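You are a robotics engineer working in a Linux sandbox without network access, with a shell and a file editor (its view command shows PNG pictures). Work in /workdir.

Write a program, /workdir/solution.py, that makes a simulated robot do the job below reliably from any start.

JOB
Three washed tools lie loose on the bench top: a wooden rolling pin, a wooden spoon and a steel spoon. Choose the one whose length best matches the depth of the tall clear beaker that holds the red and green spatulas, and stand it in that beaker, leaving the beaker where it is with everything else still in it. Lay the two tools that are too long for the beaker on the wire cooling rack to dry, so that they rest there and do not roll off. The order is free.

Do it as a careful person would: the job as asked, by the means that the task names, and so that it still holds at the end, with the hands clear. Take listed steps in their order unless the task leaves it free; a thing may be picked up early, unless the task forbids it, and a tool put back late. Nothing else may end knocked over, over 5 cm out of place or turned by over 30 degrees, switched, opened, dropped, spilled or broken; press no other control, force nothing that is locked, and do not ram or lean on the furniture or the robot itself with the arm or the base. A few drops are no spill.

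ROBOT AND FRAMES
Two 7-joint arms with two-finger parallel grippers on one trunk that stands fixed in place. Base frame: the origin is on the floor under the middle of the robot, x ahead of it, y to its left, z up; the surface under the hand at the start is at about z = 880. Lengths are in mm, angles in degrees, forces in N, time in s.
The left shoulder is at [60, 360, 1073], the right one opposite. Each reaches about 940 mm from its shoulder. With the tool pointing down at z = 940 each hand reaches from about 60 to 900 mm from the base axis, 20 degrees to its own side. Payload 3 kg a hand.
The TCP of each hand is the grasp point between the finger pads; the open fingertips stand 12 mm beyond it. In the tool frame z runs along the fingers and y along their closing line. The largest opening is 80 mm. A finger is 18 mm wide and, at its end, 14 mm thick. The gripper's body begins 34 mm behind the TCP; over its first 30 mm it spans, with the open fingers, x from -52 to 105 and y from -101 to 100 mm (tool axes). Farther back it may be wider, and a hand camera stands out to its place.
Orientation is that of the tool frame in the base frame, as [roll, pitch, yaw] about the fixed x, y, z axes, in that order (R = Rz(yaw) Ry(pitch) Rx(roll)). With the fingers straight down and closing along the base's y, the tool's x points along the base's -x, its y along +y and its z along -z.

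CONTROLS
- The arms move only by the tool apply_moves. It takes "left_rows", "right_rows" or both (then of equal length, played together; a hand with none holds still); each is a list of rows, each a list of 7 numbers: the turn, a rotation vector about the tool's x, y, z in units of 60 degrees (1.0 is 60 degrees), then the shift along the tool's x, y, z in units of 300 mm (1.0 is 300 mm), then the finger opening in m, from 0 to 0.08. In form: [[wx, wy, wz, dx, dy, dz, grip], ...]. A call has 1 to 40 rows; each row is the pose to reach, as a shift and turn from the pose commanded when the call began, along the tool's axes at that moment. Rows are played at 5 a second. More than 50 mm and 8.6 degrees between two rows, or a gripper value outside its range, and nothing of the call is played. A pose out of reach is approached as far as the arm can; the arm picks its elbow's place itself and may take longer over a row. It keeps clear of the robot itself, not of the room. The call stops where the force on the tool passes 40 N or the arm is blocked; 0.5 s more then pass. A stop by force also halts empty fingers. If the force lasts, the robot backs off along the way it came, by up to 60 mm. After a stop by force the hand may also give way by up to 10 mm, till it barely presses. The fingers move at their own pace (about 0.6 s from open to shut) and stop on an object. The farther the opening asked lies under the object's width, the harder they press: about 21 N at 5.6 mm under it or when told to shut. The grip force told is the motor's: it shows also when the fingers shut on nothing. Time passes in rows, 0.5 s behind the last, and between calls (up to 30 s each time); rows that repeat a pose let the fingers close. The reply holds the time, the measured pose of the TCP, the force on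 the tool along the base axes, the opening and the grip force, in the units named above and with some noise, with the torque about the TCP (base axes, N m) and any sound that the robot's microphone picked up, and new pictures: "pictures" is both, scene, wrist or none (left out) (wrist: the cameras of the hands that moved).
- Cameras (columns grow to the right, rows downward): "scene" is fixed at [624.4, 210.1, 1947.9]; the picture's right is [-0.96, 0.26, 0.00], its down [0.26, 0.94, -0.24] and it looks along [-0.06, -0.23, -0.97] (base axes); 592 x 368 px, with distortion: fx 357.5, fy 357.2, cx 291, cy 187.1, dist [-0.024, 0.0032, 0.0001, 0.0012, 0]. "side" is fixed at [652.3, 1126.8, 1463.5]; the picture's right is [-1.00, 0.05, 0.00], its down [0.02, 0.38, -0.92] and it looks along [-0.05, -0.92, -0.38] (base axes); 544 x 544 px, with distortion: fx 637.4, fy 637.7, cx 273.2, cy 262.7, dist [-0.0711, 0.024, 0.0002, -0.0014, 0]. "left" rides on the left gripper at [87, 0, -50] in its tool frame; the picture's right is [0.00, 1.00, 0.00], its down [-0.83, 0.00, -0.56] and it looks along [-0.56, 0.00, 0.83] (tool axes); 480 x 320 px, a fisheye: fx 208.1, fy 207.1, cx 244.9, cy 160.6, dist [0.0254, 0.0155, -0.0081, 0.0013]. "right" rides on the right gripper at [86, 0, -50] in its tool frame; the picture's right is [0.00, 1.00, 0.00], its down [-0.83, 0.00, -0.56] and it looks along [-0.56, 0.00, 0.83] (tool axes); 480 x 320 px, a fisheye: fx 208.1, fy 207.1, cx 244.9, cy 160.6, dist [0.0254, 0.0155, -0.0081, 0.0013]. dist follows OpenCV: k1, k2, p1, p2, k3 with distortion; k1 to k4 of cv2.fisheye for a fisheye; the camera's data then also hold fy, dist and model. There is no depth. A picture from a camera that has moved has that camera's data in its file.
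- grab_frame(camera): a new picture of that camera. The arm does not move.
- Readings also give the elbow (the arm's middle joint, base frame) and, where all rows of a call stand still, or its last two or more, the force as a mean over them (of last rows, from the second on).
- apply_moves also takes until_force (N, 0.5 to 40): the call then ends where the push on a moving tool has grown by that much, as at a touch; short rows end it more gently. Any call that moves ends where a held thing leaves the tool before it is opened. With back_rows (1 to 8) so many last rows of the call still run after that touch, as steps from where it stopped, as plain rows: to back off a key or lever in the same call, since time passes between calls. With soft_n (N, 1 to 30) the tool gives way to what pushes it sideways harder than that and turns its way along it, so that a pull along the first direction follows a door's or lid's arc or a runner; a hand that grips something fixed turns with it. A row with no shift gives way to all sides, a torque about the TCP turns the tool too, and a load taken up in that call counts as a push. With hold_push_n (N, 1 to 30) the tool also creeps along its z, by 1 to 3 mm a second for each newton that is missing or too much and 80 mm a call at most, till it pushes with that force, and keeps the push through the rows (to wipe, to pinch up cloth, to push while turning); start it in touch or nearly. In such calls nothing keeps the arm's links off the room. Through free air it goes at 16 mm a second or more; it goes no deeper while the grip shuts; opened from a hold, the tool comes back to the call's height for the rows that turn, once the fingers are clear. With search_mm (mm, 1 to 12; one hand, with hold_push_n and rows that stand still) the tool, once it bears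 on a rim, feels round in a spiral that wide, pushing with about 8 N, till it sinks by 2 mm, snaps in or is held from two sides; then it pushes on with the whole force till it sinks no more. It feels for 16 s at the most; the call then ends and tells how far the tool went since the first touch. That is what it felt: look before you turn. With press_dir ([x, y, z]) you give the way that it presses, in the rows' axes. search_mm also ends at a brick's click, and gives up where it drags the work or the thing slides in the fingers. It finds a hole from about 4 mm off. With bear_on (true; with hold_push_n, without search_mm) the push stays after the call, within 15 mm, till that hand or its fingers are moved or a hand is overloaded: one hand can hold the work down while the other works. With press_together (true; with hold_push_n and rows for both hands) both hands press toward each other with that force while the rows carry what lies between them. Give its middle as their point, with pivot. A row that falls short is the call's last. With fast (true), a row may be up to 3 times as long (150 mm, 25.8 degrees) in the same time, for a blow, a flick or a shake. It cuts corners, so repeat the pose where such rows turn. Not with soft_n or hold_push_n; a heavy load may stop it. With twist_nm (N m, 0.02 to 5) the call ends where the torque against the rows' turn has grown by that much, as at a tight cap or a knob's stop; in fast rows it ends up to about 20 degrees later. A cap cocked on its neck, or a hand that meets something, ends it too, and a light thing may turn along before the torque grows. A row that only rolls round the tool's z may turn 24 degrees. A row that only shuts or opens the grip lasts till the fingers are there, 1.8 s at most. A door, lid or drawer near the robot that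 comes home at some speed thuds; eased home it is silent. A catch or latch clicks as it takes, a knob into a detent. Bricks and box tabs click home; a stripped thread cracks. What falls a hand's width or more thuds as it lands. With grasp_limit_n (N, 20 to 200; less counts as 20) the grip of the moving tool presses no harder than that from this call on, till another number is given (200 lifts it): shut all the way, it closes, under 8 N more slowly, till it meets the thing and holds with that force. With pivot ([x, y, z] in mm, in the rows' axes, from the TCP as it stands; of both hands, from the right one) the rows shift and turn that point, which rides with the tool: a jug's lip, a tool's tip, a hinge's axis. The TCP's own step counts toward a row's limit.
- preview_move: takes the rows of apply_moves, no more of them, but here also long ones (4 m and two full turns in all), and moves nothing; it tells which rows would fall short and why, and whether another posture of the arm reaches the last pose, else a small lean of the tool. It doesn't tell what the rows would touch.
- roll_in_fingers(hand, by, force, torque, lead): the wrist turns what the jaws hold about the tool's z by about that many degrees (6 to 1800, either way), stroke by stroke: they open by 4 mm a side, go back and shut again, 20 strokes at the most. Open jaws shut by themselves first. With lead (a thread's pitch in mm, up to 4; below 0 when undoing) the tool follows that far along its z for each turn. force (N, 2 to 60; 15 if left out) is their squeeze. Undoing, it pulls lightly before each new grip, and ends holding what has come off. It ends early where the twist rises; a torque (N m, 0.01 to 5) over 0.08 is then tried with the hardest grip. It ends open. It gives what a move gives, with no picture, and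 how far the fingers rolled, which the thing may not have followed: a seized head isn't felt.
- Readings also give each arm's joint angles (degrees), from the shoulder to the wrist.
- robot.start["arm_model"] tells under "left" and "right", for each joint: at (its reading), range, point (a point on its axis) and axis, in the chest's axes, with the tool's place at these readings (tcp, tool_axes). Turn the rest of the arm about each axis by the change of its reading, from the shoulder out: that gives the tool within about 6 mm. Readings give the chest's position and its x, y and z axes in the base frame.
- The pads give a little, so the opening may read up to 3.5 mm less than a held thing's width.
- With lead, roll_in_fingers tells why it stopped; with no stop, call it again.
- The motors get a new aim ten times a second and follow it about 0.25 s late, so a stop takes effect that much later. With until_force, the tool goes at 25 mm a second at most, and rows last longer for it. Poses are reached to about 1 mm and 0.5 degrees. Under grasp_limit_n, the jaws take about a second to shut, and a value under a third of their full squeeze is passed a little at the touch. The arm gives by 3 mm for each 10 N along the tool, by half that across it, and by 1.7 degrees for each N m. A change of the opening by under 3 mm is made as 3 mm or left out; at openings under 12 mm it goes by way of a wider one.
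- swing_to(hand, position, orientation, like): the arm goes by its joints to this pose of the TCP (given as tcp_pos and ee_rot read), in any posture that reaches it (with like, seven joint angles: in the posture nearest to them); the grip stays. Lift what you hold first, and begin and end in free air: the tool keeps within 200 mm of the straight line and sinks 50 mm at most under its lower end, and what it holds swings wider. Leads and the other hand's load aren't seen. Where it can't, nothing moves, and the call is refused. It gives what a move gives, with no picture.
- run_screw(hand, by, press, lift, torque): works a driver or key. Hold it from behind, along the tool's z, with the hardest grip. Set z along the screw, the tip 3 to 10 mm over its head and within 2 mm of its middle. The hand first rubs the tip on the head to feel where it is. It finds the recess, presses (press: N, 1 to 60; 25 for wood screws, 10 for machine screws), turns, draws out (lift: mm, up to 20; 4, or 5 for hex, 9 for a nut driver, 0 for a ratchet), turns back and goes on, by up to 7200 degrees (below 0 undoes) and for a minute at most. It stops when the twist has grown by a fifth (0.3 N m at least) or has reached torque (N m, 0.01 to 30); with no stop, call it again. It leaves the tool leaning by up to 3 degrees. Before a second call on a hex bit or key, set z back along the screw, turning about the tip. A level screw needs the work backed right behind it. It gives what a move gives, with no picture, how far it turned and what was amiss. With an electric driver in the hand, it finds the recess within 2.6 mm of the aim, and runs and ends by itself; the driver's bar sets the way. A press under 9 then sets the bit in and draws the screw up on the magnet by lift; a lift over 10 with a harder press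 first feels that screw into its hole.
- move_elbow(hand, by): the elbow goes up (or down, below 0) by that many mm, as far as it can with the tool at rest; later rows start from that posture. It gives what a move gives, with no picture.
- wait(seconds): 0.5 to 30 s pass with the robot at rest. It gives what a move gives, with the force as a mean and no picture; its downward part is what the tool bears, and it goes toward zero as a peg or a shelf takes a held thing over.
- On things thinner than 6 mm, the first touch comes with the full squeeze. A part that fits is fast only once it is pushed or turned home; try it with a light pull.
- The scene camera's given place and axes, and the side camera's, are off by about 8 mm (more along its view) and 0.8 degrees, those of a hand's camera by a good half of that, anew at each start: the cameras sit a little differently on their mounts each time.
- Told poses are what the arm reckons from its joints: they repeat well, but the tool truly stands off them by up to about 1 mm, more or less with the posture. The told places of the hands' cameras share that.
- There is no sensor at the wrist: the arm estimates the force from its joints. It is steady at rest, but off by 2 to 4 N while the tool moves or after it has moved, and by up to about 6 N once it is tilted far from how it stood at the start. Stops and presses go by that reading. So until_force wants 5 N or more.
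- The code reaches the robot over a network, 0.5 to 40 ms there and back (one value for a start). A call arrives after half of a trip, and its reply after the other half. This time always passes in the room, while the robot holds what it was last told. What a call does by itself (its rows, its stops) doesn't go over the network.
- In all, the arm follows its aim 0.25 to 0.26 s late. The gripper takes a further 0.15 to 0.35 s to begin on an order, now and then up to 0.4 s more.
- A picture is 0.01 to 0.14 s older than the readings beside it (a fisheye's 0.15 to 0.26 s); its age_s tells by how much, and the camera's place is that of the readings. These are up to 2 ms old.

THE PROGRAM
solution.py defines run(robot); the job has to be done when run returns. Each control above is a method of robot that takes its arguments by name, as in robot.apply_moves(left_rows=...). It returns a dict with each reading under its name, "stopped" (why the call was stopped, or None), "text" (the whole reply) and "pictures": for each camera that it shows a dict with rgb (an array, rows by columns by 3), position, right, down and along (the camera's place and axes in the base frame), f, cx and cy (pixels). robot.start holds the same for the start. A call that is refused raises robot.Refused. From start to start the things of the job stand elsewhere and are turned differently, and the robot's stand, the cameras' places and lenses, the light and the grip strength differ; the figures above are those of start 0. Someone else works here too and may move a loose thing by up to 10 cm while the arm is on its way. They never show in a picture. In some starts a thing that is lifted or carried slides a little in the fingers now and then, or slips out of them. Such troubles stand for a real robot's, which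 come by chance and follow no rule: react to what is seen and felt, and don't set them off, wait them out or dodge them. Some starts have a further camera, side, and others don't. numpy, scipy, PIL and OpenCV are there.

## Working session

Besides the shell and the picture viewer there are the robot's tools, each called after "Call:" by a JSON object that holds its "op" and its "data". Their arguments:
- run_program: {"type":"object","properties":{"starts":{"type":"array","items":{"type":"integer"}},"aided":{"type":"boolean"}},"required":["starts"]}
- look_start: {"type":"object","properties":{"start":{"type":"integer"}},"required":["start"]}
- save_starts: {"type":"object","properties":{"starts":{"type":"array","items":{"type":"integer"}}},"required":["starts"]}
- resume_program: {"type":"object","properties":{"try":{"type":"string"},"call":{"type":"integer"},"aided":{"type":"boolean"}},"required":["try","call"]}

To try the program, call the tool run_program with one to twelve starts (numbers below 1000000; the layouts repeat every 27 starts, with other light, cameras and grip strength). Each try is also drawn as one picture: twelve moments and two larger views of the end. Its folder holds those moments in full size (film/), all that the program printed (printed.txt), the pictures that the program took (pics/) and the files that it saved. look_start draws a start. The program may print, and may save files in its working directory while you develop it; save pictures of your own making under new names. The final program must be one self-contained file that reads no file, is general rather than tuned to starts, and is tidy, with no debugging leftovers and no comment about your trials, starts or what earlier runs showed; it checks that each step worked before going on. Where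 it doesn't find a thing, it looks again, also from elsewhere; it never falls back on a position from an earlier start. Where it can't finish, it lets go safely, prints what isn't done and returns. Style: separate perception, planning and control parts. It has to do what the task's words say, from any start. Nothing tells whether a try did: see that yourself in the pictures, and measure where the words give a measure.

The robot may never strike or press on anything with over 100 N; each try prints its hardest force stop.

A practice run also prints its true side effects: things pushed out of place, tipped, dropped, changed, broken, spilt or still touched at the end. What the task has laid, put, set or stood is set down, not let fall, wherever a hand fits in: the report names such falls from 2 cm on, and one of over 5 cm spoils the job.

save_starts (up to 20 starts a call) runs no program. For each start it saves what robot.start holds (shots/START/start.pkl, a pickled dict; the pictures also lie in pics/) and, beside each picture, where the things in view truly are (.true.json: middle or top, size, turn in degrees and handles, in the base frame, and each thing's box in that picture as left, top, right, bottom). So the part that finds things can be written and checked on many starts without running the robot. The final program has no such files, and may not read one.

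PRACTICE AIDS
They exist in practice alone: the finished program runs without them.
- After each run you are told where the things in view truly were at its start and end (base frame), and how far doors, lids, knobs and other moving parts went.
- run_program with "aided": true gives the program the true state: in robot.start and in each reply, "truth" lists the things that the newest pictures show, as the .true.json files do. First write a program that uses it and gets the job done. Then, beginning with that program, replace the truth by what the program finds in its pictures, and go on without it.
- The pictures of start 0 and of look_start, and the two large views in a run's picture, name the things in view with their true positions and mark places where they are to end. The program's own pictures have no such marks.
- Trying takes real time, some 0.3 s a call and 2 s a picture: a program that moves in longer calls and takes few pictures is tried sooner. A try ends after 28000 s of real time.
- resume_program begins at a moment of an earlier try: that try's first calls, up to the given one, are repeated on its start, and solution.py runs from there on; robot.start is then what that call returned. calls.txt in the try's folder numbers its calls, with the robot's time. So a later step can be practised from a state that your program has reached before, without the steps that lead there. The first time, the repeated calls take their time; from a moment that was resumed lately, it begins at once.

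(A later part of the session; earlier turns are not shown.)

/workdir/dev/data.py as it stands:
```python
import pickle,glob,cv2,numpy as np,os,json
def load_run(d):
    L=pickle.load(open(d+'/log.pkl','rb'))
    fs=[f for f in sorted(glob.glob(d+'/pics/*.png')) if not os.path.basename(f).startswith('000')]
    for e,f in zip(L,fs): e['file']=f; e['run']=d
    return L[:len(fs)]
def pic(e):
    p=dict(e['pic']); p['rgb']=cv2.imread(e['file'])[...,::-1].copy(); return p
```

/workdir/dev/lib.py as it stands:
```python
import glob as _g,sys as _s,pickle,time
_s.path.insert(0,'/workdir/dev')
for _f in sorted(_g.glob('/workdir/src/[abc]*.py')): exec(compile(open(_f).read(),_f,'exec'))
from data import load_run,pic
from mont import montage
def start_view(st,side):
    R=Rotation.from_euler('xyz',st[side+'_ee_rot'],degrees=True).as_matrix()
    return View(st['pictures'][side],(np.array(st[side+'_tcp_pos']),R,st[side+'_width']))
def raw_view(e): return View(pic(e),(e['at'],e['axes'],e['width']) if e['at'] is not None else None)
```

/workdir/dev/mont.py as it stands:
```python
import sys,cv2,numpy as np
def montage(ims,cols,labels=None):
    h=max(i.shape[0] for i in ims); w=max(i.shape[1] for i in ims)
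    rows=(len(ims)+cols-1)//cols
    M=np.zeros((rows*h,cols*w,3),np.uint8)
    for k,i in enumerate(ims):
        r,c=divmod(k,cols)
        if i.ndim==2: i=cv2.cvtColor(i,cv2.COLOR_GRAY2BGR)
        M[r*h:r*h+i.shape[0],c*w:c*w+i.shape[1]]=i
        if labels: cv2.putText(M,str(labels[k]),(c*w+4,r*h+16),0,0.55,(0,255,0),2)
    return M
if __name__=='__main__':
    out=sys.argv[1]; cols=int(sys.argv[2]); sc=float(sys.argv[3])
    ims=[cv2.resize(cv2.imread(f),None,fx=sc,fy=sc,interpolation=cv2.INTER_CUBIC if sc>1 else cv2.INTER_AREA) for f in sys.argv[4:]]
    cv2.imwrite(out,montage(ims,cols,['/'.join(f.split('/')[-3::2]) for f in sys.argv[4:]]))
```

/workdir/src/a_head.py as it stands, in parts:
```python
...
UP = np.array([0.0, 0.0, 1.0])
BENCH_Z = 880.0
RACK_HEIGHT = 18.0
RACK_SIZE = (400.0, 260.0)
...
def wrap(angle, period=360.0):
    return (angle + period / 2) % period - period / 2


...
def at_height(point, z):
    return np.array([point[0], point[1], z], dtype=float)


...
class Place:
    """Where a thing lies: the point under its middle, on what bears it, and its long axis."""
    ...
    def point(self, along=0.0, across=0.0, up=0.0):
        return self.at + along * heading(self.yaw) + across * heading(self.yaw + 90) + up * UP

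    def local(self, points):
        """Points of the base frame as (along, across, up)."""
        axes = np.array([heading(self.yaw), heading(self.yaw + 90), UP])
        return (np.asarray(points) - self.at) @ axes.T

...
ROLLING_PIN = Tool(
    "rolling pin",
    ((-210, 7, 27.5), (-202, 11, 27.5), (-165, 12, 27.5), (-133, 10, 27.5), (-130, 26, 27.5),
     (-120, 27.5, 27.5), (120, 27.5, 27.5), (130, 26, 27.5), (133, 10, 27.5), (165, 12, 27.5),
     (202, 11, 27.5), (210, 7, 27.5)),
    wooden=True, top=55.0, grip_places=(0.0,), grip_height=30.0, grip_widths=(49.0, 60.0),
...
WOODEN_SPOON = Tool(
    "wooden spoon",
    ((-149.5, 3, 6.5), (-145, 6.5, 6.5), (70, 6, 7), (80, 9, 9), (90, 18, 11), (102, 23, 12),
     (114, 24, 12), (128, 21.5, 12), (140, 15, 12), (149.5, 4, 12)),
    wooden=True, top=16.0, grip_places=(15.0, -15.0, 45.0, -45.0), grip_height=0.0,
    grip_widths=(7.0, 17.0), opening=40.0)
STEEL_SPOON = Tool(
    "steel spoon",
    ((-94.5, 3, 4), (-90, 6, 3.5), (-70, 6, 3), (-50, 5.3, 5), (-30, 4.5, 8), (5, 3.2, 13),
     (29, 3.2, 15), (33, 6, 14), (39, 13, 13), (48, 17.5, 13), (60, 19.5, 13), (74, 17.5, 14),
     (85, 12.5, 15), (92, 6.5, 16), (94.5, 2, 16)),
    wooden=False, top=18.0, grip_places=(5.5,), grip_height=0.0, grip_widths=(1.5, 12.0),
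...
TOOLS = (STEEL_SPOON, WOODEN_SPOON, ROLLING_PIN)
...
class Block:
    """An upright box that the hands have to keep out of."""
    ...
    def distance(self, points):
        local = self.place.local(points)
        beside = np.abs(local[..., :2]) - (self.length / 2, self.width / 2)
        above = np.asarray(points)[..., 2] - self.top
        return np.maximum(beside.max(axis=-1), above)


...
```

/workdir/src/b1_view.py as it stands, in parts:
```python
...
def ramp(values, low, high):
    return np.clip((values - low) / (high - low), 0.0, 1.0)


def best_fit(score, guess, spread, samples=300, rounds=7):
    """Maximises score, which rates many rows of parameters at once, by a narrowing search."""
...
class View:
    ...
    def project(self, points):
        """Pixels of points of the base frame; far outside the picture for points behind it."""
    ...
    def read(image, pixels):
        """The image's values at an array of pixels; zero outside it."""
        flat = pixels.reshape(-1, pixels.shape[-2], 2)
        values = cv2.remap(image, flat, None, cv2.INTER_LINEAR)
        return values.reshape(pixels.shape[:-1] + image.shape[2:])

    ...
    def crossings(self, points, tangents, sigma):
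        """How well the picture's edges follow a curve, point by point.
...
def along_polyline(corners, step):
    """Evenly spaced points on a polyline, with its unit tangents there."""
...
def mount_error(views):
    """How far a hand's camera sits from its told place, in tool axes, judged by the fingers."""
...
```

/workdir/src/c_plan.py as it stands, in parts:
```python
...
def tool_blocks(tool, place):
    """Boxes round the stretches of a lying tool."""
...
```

View /tmp/m.png

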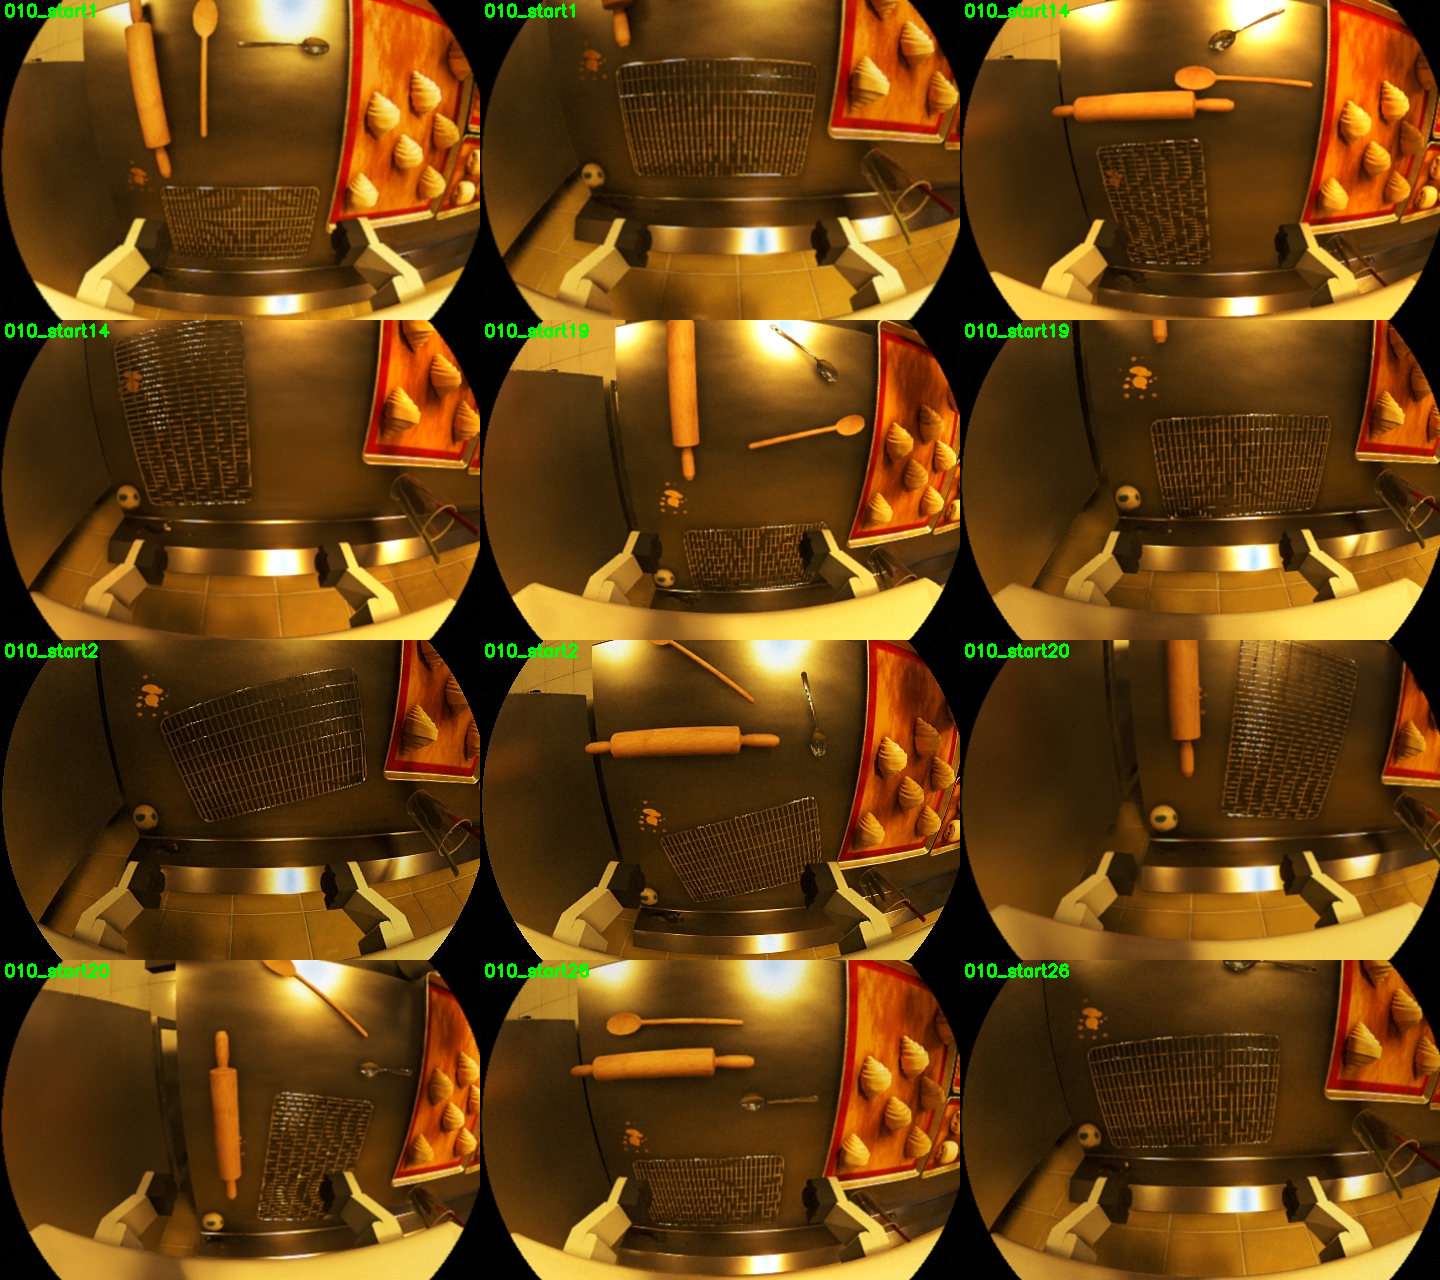

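```bash
cd /workdir && cat > src/b2_bench.py <<'EOF'


class TopView:
    """A level patch of the room as seen from straight above, merged from several views."""

    def __init__(self, views, low, high, z, step):
        self.views, self.low, self.step = views, np.array(low[:2], dtype=float), step
        ticks = [np.arange(low[k], high[k], step) for k in (0, 1)]
        self.points = np.stack(np.meshgrid(*ticks, [z], indexing="ij"), axis=-1)[:, :, 0]
        self.pixels = [view.project(self.points) for view in views]
        self.weights = [(view.read(view.room, pixels) > 0.99)
                        * (300.0 / np.linalg.norm(self.points - view.position, axis=-1)) ** 6
                        for view, pixels in zip(views, self.pixels)]
        self.seen = sum(self.weights) > 1e-3

    def merged(self, feature):
        """The named map of the views, each counting most where it is nearest."""
        total = sum(weight * view.read(getattr(view, feature), pixels)
                    for view, pixels, weight in zip(self.views, self.pixels, self.weights))
        return (self.seen * total / (sum(self.weights) + 1e-9)).astype(np.float32)

    def free_of(self, blocks, margin):
        free = self.seen.copy()
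        flat = self.points * (1, 1, 0)
        for block in blocks:
            free &= block.distance(flat) > margin
        return free

    def excess(self, feature, free):
        """How far a map stands above the level of the bench around it."""
        values = self.merged(feature)
        usual = np.median(values[free]) if free.any() else 0.0
        levels = np.clip(128 + 500 * free * (values - usual), 0, 255).astype(np.uint8)
        around = cv2.medianBlur(levels, int(100 / self.step) * 2 + 1)
        return free * (levels.astype(np.float32) - around) / 500

    def matches(self, evidence, parts, period, count):
        """Places where the evidence fills each part of a shape and is missing around it.

        A part has rows of (place along the shape, half width).
        """
        rim = 20.0
        reach = max(math.hypot(along, half) for part in parts for along, half in part) + rim
        ticks = np.arange(-int(reach / self.step), int(reach / self.step) + 1) * self.step
        cells = np.stack(np.meshgrid(ticks, ticks, [0.0], indexing="ij"), axis=-1)[:, :, 0]
        best, best_yaw = np.full(evidence.shape, -1.0), np.zeros(evidence.shape)
        for yaw in np.arange(0.0, period, 5.0):
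            along, across, _ = np.moveaxis(Place(np.zeros(3), yaw).local(cells), -1, 0)
            gaps = [np.maximum(np.abs(across) - np.interp(along, *part.T),
                               np.maximum(part[0, 0] - along, along - part[-1, 0]))
                    for part in parts]
            outside = np.min(gaps, axis=0) > 5.0
            rates = []
            for gap in gaps:
                inside, ring = gap < 1.0, outside & (gap < rim)
                kernel = (inside / inside.sum() - ring / ring.sum()).astype(np.float32)
                rates.append(cv2.filter2D(evidence, -1, kernel, borderType=cv2.BORDER_CONSTANT))
            rate = (np.min(rates, axis=0) + np.mean(rates, axis=0)) / 2
            best_yaw[rate > best] = yaw
            best = np.maximum(best, rate)
        places = []
        for _ in range(count):
            peak = np.unravel_index(np.argmax(best), best.shape)
            places.append(Place(at_height(self.points[peak], BENCH_Z), best_yaw[peak], best[peak]))
            best[np.linalg.norm(self.points - self.points[peak], axis=-1) < 30.0] = -1.0
        return places


def find_trays(top):
    """The baking trays, known by their red liners, as one low box and one for what they hold."""
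    red = cv2.morphologyEx((top.merged("redness") > 0.5).astype(np.uint8), cv2.MORPH_CLOSE,
                           np.ones((5, 5), np.uint8))
    count, labels, stats, _ = cv2.connectedComponentsWithStats(red)
    large = [k for k in range(1, count) if stats[k, 2:4].min() * top.step > 200.0]
    if not large:
        return []
    corners = top.points[np.isin(labels, large)][:, :2].astype(np.float32)
    middle, (length, width), yaw = cv2.minAreaRect(corners)
    place = Place(at_height(middle, BENCH_Z), yaw)
    return [Block(place, length + 2 * TRAY_RIM, width + 2 * TRAY_RIM, BENCH_Z + 26.0),
            Block(place, length - 40.0, width - 40.0, BENCH_Z + 75.0)]


def placed(points, poses):
    """A shape's points at many poses, which are rows of (x, y, z, yaw, pitch)."""
    turns = Rotation.from_euler("ZY", poses[:, 3:5] * (1, -1), degrees=True).as_matrix()
    return np.einsum("nij,kj->nki", turns, points) + poses[:, None, :3]


def fit_rack(views, guess, spread):
    """Lays the rack's frame on the bright wires of the pictures."""
    half_length, half_width = np.array(RACK_SIZE) / 2 - 2.0
    corners = [(a * half_length, b * half_width, RACK_HEIGHT - 2.0)
               for a, b in ((1, 1), (-1, 1), (-1, -1), (1, -1), (1, 1))]
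    frame, tangents = along_polyline(corners, 12.0)
    inward = np.cross(UP, tangents)

    def score(trials):
        poses = np.insert(trials, (2, 3), (BENCH_Z, 0.0), axis=1)
        total, seen = 0.0, 1e-6
        for view in views:
            inner = view.project(placed(frame + 3.0 * inward, poses))
            outer = view.project(placed(frame - 9.0 * inward, poses))
            shown = view.read(view.room, inner) * view.read(view.room, outer)
            total += (shown * (view.read(view.busy, inner) - view.read(view.busy, outer))).sum(1)
            seen += shown.sum(axis=1)
        return total / np.maximum(seen, len(frame) / 2)

    (x, y, yaw), rate = best_fit(score, (*guess.at[:2], guess.yaw), (spread, spread, 4.0), 150)
    return Place(np.array([x, y, BENCH_Z]), yaw, rate)


def find_rack(top, blocks):
    """The wire rack: a patch of fine detail of the rack's size."""
    length, width = RACK_SIZE
    evidence = top.free_of(blocks, 5.0) * top.merged("busy")
    halves = [np.array([(a, width / 2), (a + length / 2, width / 2)]) for a in (-length / 2, 0.0)]
    guess = top.matches(evidence, halves, 180.0, 1)[0]
    return guess, fit_rack(top.views, guess, 14.0)


def outline_rates(tool, views, poses, sigma):
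    """How well the tool's outline, at each of many poses, follows the edges in the pictures."""
    middle_line = [(along, 0.0, height) for along, _, height in tool.profile]
    edge, tangents = along_polyline([(a, half, h) for a, half, h in tool.profile], tool.length / 45)
    total, seen = 0.0, 1e-6
    for view, side in itertools.product(views, (-1, 1)):
        points, ahead = edge * (1, side, 1), tangents * (side, 1, side)
        if tool is ROLLING_PIN:
            _, across, up = Place(poses[0, :3], poses[0, 3]).local(view.position)
            facing = Rotation.from_euler("x", math.atan2(-across, up - tool.top / 2))
            axis = tool.top / 2 * UP
            points, ahead = facing.apply(points - axis) + axis, facing.apply(ahead)
        world = placed(points, poses)
        fit, _, warmth, shown = view.crossings(world, placed(points + ahead, poses) - world, sigma)
        weight = shown * 300.0 / np.linalg.norm(world - view.position, axis=-1)
        total += (weight * (0.5 * fit - warmth if tool.wooden else fit)).sum(axis=1)
        seen += weight.sum(axis=1)
    return total / np.maximum(seen, len(edge))


def fit_tool(tool, views, guess, spread):
    def score(trials, sigma):
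        return outline_rates(tool, views, np.insert(trials, (2, 3), (guess.at[2], 0.0), axis=1), sigma)

    start = (*guess.at[:2], guess.yaw)
    start, _ = best_fit(lambda t: score(t, 2.0), start, (spread, spread, 4.0), 150, 3)
    (x, y, yaw), rate = best_fit(lambda t: score(t, 0.9), start, (3.0, 3.0, 1.5), 100, 4)
    return Place(np.array([x, y, guess.at[2]]), yaw, rate)


def tool_guesses(tool, top, blocks, count):
    free = top.free_of(blocks, 6.0)
    if tool.wooden:
        evidence = ramp(top.excess("warmth", free), 0.015, 0.07)
    else:
        evidence = free * top.merged("busy")
    rows = np.array(tool.profile, dtype=float)[:, :2]
    cuts = {ROLLING_PIN: (0, 4, 7, 11), WOODEN_SPOON: (0, 2, 9), STEEL_SPOON: (0, 6, 14)}[tool]
    parts = [rows[a:b + 1] for a, b in zip(cuts, cuts[1:])]
    return top.matches(evidence.astype(np.float32), parts, 180.0 if tool is ROLLING_PIN else 360.0, count)
EOF
sed -i 's/^RACK_SIZE = .*/&\nTRAY_RIM = 20.0/' src/a_head.py
cat >> dev/lib.py <<'EOF'
NAMES={'rolling pin':ROLLING_PIN,'wooden spoon':WOODEN_SPOON,'spoon':STEEL_SPOON}
KEY={v:k for k,v in NAMES.items()}
def true_place(t): return Place(np.array([*t['centre'][:2],t['foot_top_z'][0]]),t['yaw'])
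def perr(p,t,period=360):
    l=true_place(t).local(p.at); return np.round([l[0],l[1],wrap(p.yaw-t['yaw'],period)],1)
_M={}
def mounts(L):
    d=L[0]['run']
    if d not in _M:
        _M[d]={}
        for side in('left','right'):
            E=[e for e in L if e['cam']==side and e['width']>79][:2]
            _M[d][side]=mount_error([raw_view(e) for e in E])[0]
    return _M[d]
def view(e,L):
    v=raw_view(e)
    if e['at'] is not None: v.position=v.position+e['axes']@mounts(L)[e['cam']]
    return v
def surveys(L):
    I=[i for i,e in enumerate(L) if e['tag']=='survey' and e['cam']=='scene']
    return [L[i-3:i+1] for i in I]
def draw_top(top,places):
    im=np.dstack([sum(w*v.read(v.rgb,p)[...,c] for v,p,w in zip(top.views,top.pixels,top.weights))/(sum(top.weights)+1e-9) for c in(2,1,0)]).astype(np.uint8).copy()
    for P,col in places:
        cv2.polylines(im,[((np.array(P)[:,:2]-top.low)/top.step)[:,::-1].round().astype(np.int32)],True,col,1)
    return im
def box(p,l,w): return [p.point(a*l/2,b*w/2) for a,b in((1,1),(-1,1),(-1,-1),(1,-1))]
def outl(t,p): return [p.point(a,h) for a,h,_ in t.profile]+[p.point(a,-h) for a,h,_ in t.profile[::-1]]
RUNS=sorted(_g.glob('/workdir/runs/008*')+_g.glob('/workdir/runs/009_start[125]')+_g.glob('/workdir/runs/010*'))
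EOF
cat > /tmp/t3.py <<'EOF'
exec(open('/workdir/dev/lib.py').read())
ims=[]
for d in RUNS:
    L=load_run(d); S=surveys(L)[0]; T=S[-1]['T']
    V=[view(e,L) for e in S[:3]]
    t0=time.time()
    top=TopView(V,(150,-700),(1060,700),BENCH_Z+10,4.0)
    tr=find_trays(top); g,rack=find_rack(top,tr)
    print(d[-11:],np.round(mounts(L)['right'],1),'rack',perr(g,T['rack'],180),round(g.score,2),perr(rack,T['rack'],180),round(rack.score,2), 'tray edge',tr and round(min(p[1] for p in box(tr[0].place,tr[0].length,tr[0].width))-T['large baking tray']['centre'][1]+225.5))
    blocks=list(tr); dr=[(box(b.place,b.length,b.width),(255,0,0)) for b in tr]+[(box(rack,400,260),(0,255,0))]
    for tool in TOOLS[::-1]:
        if not tool.wooden: blocks.append(Block(rack,400,260,900))
        G=tool_guesses(tool,top,blocks,3); F=[fit_tool(tool,V[:2],g,9.0) for g in G]
        per=180 if tool is ROLLING_PIN else 360
        print('   ',tool.name[:6],perr(G[0],T[KEY[tool]],per),perr(F[0],T[KEY[tool]],per),[(round(g.score,2),round(f.score,2)) for g,f in zip(G,F)])
        blocks+=tool_blocks(tool,F[0]); dr.append((outl(tool,F[0]),(255,0,255)))
    ims.append(draw_top(top,dr))
print(time.time()-t0)
cv2.imwrite('/tmp/m.png',montage(ims,4))
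EOF
python3 /tmp/t3.py | sed 's/np.float64//g'
```

```text
Traceback (most recent call last):
  File "/tmp/t3.py", line 9, in <module>
    print(d[-11:],np.round(mounts(L)['right'],1),'rack',perr(g,T['rack'],180),round(g.score,2),perr(rack,T['rack'],180),round(rack.score,2), 'tray edge',tr and round(min(p[1] for p in box(tr[0].place,tr[0].length,tr[0].width))-T['large baking tray']['centre'][1]+225.5))
                                                        ~~~~^^^^^^^^^^^^^^^^^
  File "<string>", line 14, in perr
  File "<string>", line 12, in true_place
KeyError: 'centre'
```

View /tmp/m.png

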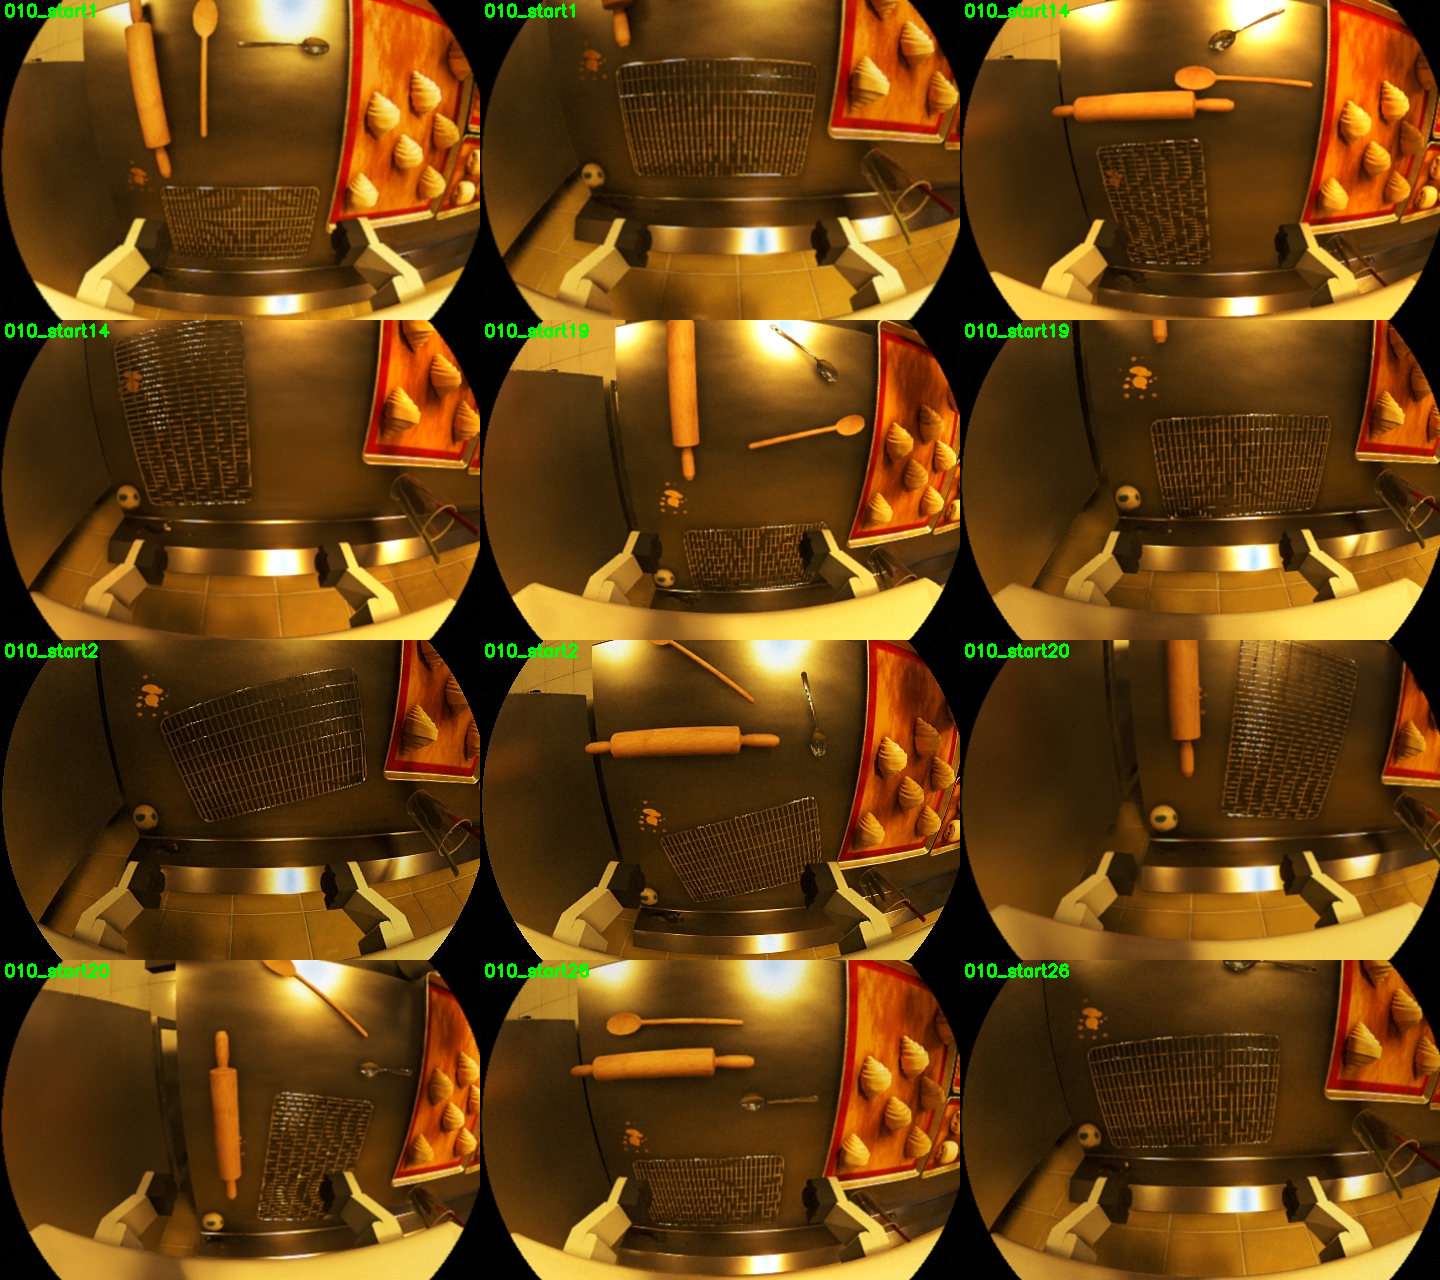

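```bash
cd /workdir && sed -i "s/^def true_place.*/def true_place(t): return Place(np.array([*t.get('centre',t.get('top'))[:2],t.get('foot_top_z',[880])[0]]),t['yaw'])/" dev/lib.py && python3 /tmp/t3.py | sed 's/np.float64//g'
```

```text
/008_start0 [ 2.8 -3.9 -1.8] rack [ 0.8 -5.   0. ] 0.65 [-10.   -4.7  -0.8] 0.48 tray edge -9
    rollin [ -0.1 -12.2  -1. ] [-3.4 -1.1 -0.2] [((0.78), 1.14), ((0.54), 0.95), ((0.52), 0.93)]
    wooden [-1.3 -5.2 -2. ] [-1.2 -3.1 -0.3] [((0.63), 0.97), ((0.48), 0.55), ((0.44), 0.45)]
    steel  [-1. -4.  0.] [-0.4 -4.3 -0.9] [((0.77), 0.48), ((0.64), 0.47), ((0.63), 0.33)]
/009_start1 [-6.2 -3.6  6.6] rack [0. 0. 0.] 0.68 [ -3.6 -13.4   1.7] 0.4 tray edge -2
    rollin [-1.6 -5.9 -1. ] [-3.1  2.5  0.1] [((0.7), 1.12), ((0.47), 0.88), ((0.41), 1.02)]
    wooden [ 2.   0.1 -2. ] [ 1.  -0.8  0.4] [((0.54), 0.94), ((0.43), 0.57), ((0.41), 0.46)]
    steel  [5.1 5.9 4. ] [ 2.6  4.9 -0.7] [((0.79), 0.7), ((0.68), 0.51), ((0.61), 0.52)]
/009_start2 [-3.8  2.2  7.1] rack [-0.7  1.2 -2. ] 0.7 [ 6.9  3.8 -0.2] 0.48 tray edge -7
    rollin [ 5. -5.  0.] [-1.1 -6.   0.3] [((0.84), 1.19), ((0.63), 1.02), ((0.61), 1.1)]
    wooden [-905.8 -236.8  -51. ] [-929.1 -241.2  -55.4] [((0.5), 0.27), ((0.4), 0.29), ((0.38), 0.89)]
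    steel  [3.2 0.2 1. ] [1.4 2.4 1. ] [((0.77), 0.33), ((0.72), 0.41), ((0.66), 0.31)]
/009_start5 [-1.9 -0.9  4.9] rack [-4.8  1.7 -3. ] 0.54 [6.7 9.2 0.1] 0.42 tray edge 0
    rollin [-2.8 -7.1 -3. ] [-1.2  5.2 -0.8] [((0.68), 1.14), ((0.51), 1.01), ((0.42), 0.97)]
    wooden [-5.   0.9  1. ] [-6.7  0.6  0.1] [((0.87), 1.11), ((0.54), 0.4), ((0.54), 1.04)]
    steel  [ 7.6  5.2 -1. ] [4.6 4.2 2.4] [((0.76), 0.47), ((0.66), 0.44), ((0.64), 0.33)]
/010_start1 [-6.1 -3.6  6.6] rack [-0. -8.  0.] 0.65 [ -9.3 -14.6  -0. ] 0.45 tray edge -2
    rollin [-1.6 -5.9 -1. ] [-3.6  2.7 -0.1] [((0.71), 1.12), ((0.47), 0.82), ((0.43), 1.03)]
    wooden [ 2.   0.1 -2. ] [ 1.7 -0.8  0.3] [((0.55), 0.93), ((0.44), 0.61), ((0.41), 0.42)]
    steel  [5.1 5.9 4. ] [ 3.3  4.6 -0.5] [((0.77), 0.7), ((0.67), 0.52), ((0.61), 0.53)]
010_start14 [0.7 2.4 2.1] rack [3.1 0.8 1. ] 0.59 [-8.6  4.5  0.6] 0.36 tray edge -3
    rollin [ 3. -1.  0.] [-1.  -4.9 -0.5] [((0.78), 1.15), ((0.63), 1.01), ((0.53), 1.02)]
    wooden [-4. -2.  0.] [-8.7 -0.5 -0.4] [((0.63), 1.0), ((0.46), 0.36), ((0.44), 0.98)]
    steel  [-4.2  2.7 -3. ] [ 0.5  3.4 -1.2] [((0.79), 0.69), ((0.66), 0.27), ((0.66), 0.45)]
010_start19 [  6.2  -3.8 -10.2] rack [-3.4 12.2  2. ] 0.54 [-5.6 13.8 -0.3] 0.42 tray edge -14
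    rollin [-111.7   18.   -11. ] [-115.9    8.9   -8.3] [((0.4), 0.37), ((0.38), 0.82), ((0.37), 0.26)]
    wooden [-6.3  3.6  1. ] [-6.8  5.2  0.7] [((0.88), 1.14), ((0.52), 1.07), ((0.47), 1.1)]
    steel  [-3.8 -1.5  6. ] [-2.  -1.8  1.2] [((0.7), 0.59), ((0.68), 0.38), ((0.66), 0.29)]
/010_start2 [-3.8  1.9  7. ] rack [-0.7  1.2 -2. ] 0.7 [-2.3  3.1 -0.2] 0.5 tray edge -7
    rollin [ 5. -5.  0.] [ 0.4 -6.2  0.2] [((0.84), 1.19), ((0.64), 1.02), ((0.61), 1.07)]
    wooden [-905.8 -236.8  -51. ] [-926.6 -244.6  -55. ] [((0.49), 0.27), ((0.4), 0.27), ((0.36), 0.87)]
    steel  [3.2 0.2 1. ] [0.3 1.2 0.4] [((0.77), 0.31), ((0.73), 0.41), ((0.66), 0.65)]
010_start20 [ 0.1 -2.1 -4.5] rack [-7.  -0.5 -1. ] 0.65 [ 5.7  8.9 -1.6] 0.48 tray edge 0
    rollin [-6.9  2.2 -2. ] [-2.2 -0.2 -0.4] [((0.77), 1.16), ((0.56), 1.01), ((0.56), 1.08)]
    wooden [-15.8   7.4   4. ] [-4.2  5.5  0.1] [((0.54), 1.07), ((0.41), 0.3), ((0.37), 0.68)]
    steel  [-449.  376. -180.] [-436.2  372.4 -174.9] [((0.66), 0.61), ((0.65), 0.41), ((0.64), 0.39)]
010_start26 [-1.2 -2.1  2.2] rack [-7.6  7.4  2. ] 0.55 [ 5.8 14.6 -0.6] 0.39 tray edge -11
    rollin [11. -5.  0.] [ 2.2 -6.2  0.1] [((0.81), 1.14), ((0.62), 0.98), ((0.59), 1.09)]
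    wooden [ 5.3 -4.7 -2. ] [-1.  -4.6  0.2] [((0.7), 1.07), ((0.51), 1.03), ((0.43), 0.42)]
    steel  [ 462.7 -216.3   88. ] [ 465.1 -215.7   87.5] [((0.7), 0.25), ((0.66), 0.53), ((0.65), 0.42)]
/010_start3 [-4.9 -4.5  8.3] rack [-1.7  4.7  3. ] 0.64 [-4.9 -4.2  1. ] 0.39 tray edge -9
    rollin [-1. -1.  0.] [-2.7 -1.9  0.2] [((0.8), 1.14), ((0.64), 1.05), ((0.56), 1.0)]
    wooden [-4. -2.  0.] [-8.3 -1.9  0.2] [((0.72), 1.07), ((0.51), 1.01), ((0.44), 0.14)]
    steel  [-1.  0.  0.] [-0.8  2.9  0.8] [((0.74), 0.37), ((0.64), 0.37), ((0.63), 0.41)]
/010_start9 [ 0.7 -0.6  7. ] rack [ 4. -6.  0.] 0.55 [ -6.3 -13.8  -0.4] 0.42 tray edge -10
    rollin [ 3.2 20.8 -1. ] [3.6 2.6 0.6] [((0.62), 1.18), ((0.42), 0.98), ((0.42), 0.97)]
    wooden [-1.3  1.8  0. ] [-7.1  4.3 -0.2] [((0.71), 0.96), ((0.61), 0.43), ((0.59), 0.5)]
    steel  [4.4 1.  1. ] [8.9 2.  0. ] [((0.7), 0.54), ((0.69), 0.53), ((0.65), 0.53)]
3.35349702835083
```

View /tmp/m.png

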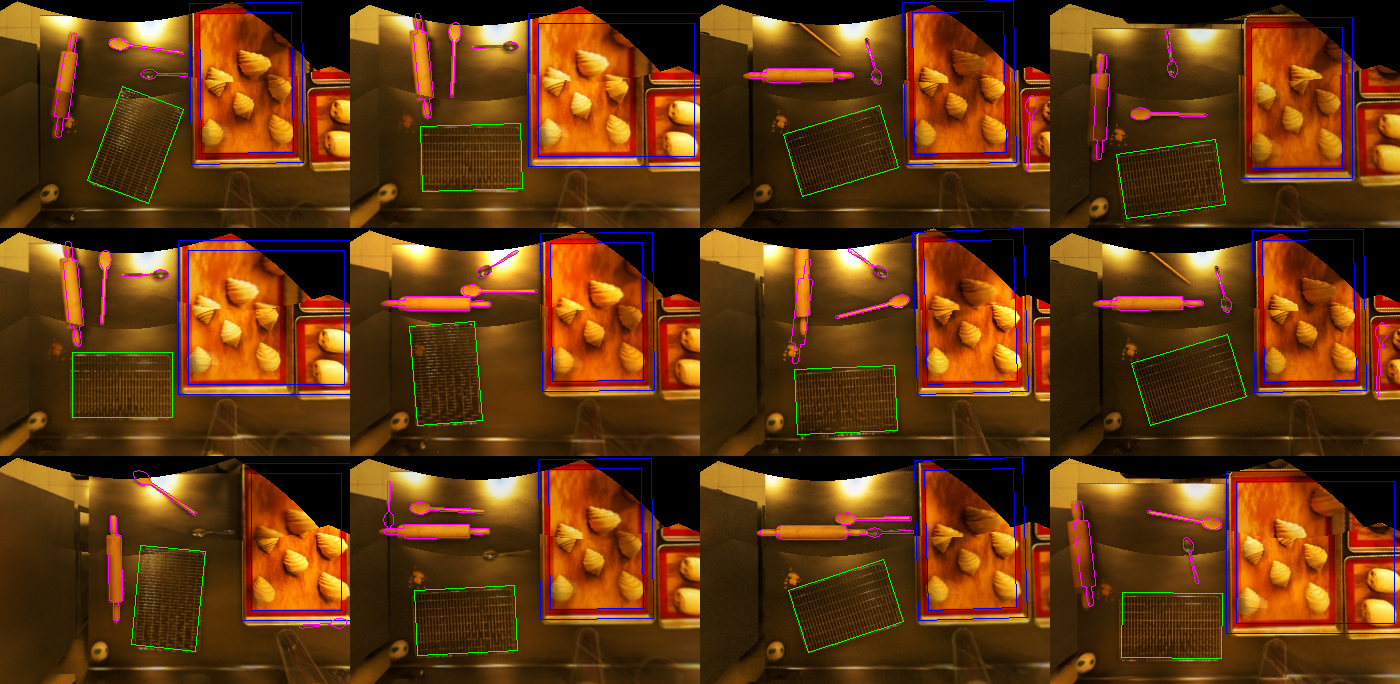

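```bash
cd /workdir && cat > /tmp/t4.py <<'EOF'
exec(open('/workdir/dev/lib.py').read())
ims=[];lab=[]
for d in RUNS[1:]:
    if '009_start1' in d or '009_start2' in d: continue
    L=load_run(d)
    E=[e for e in L if e['tag']=='pick' and e['tool']=='steel spoon']
    lines=sorted({e['line'] for e in L if e['tag']=='pick'})
    for ln in lines[:2]:
        e=[e for e in E if e['line']==ln][-1]
        v=view(e,L); im=cv2.imread(e['file'])
        p=true_place(e['T']['spoon']); c=v.project(p.point(up=10)[None])[0]
        for a,h,z in STEEL_SPOON.profile:
            for s in(-1,1):
                u=v.project(p.point(a,s*h,z)[None])[0]
                if 0<=u[0]<479 and 0<=u[1]<319: im[int(round(u[1])),int(round(u[0]))]=(255,0,255)
        ims.append(im[:300,170:320]); lab.append(d[-7:])
cv2.imwrite('/tmp/m.png',cv2.resize(montage(ims,9,lab),None,fx=1.3,fy=1.3,interpolation=cv2.INTER_CUBIC))
EOF
python3 /tmp/t4.py
```

```text
(no output)
```

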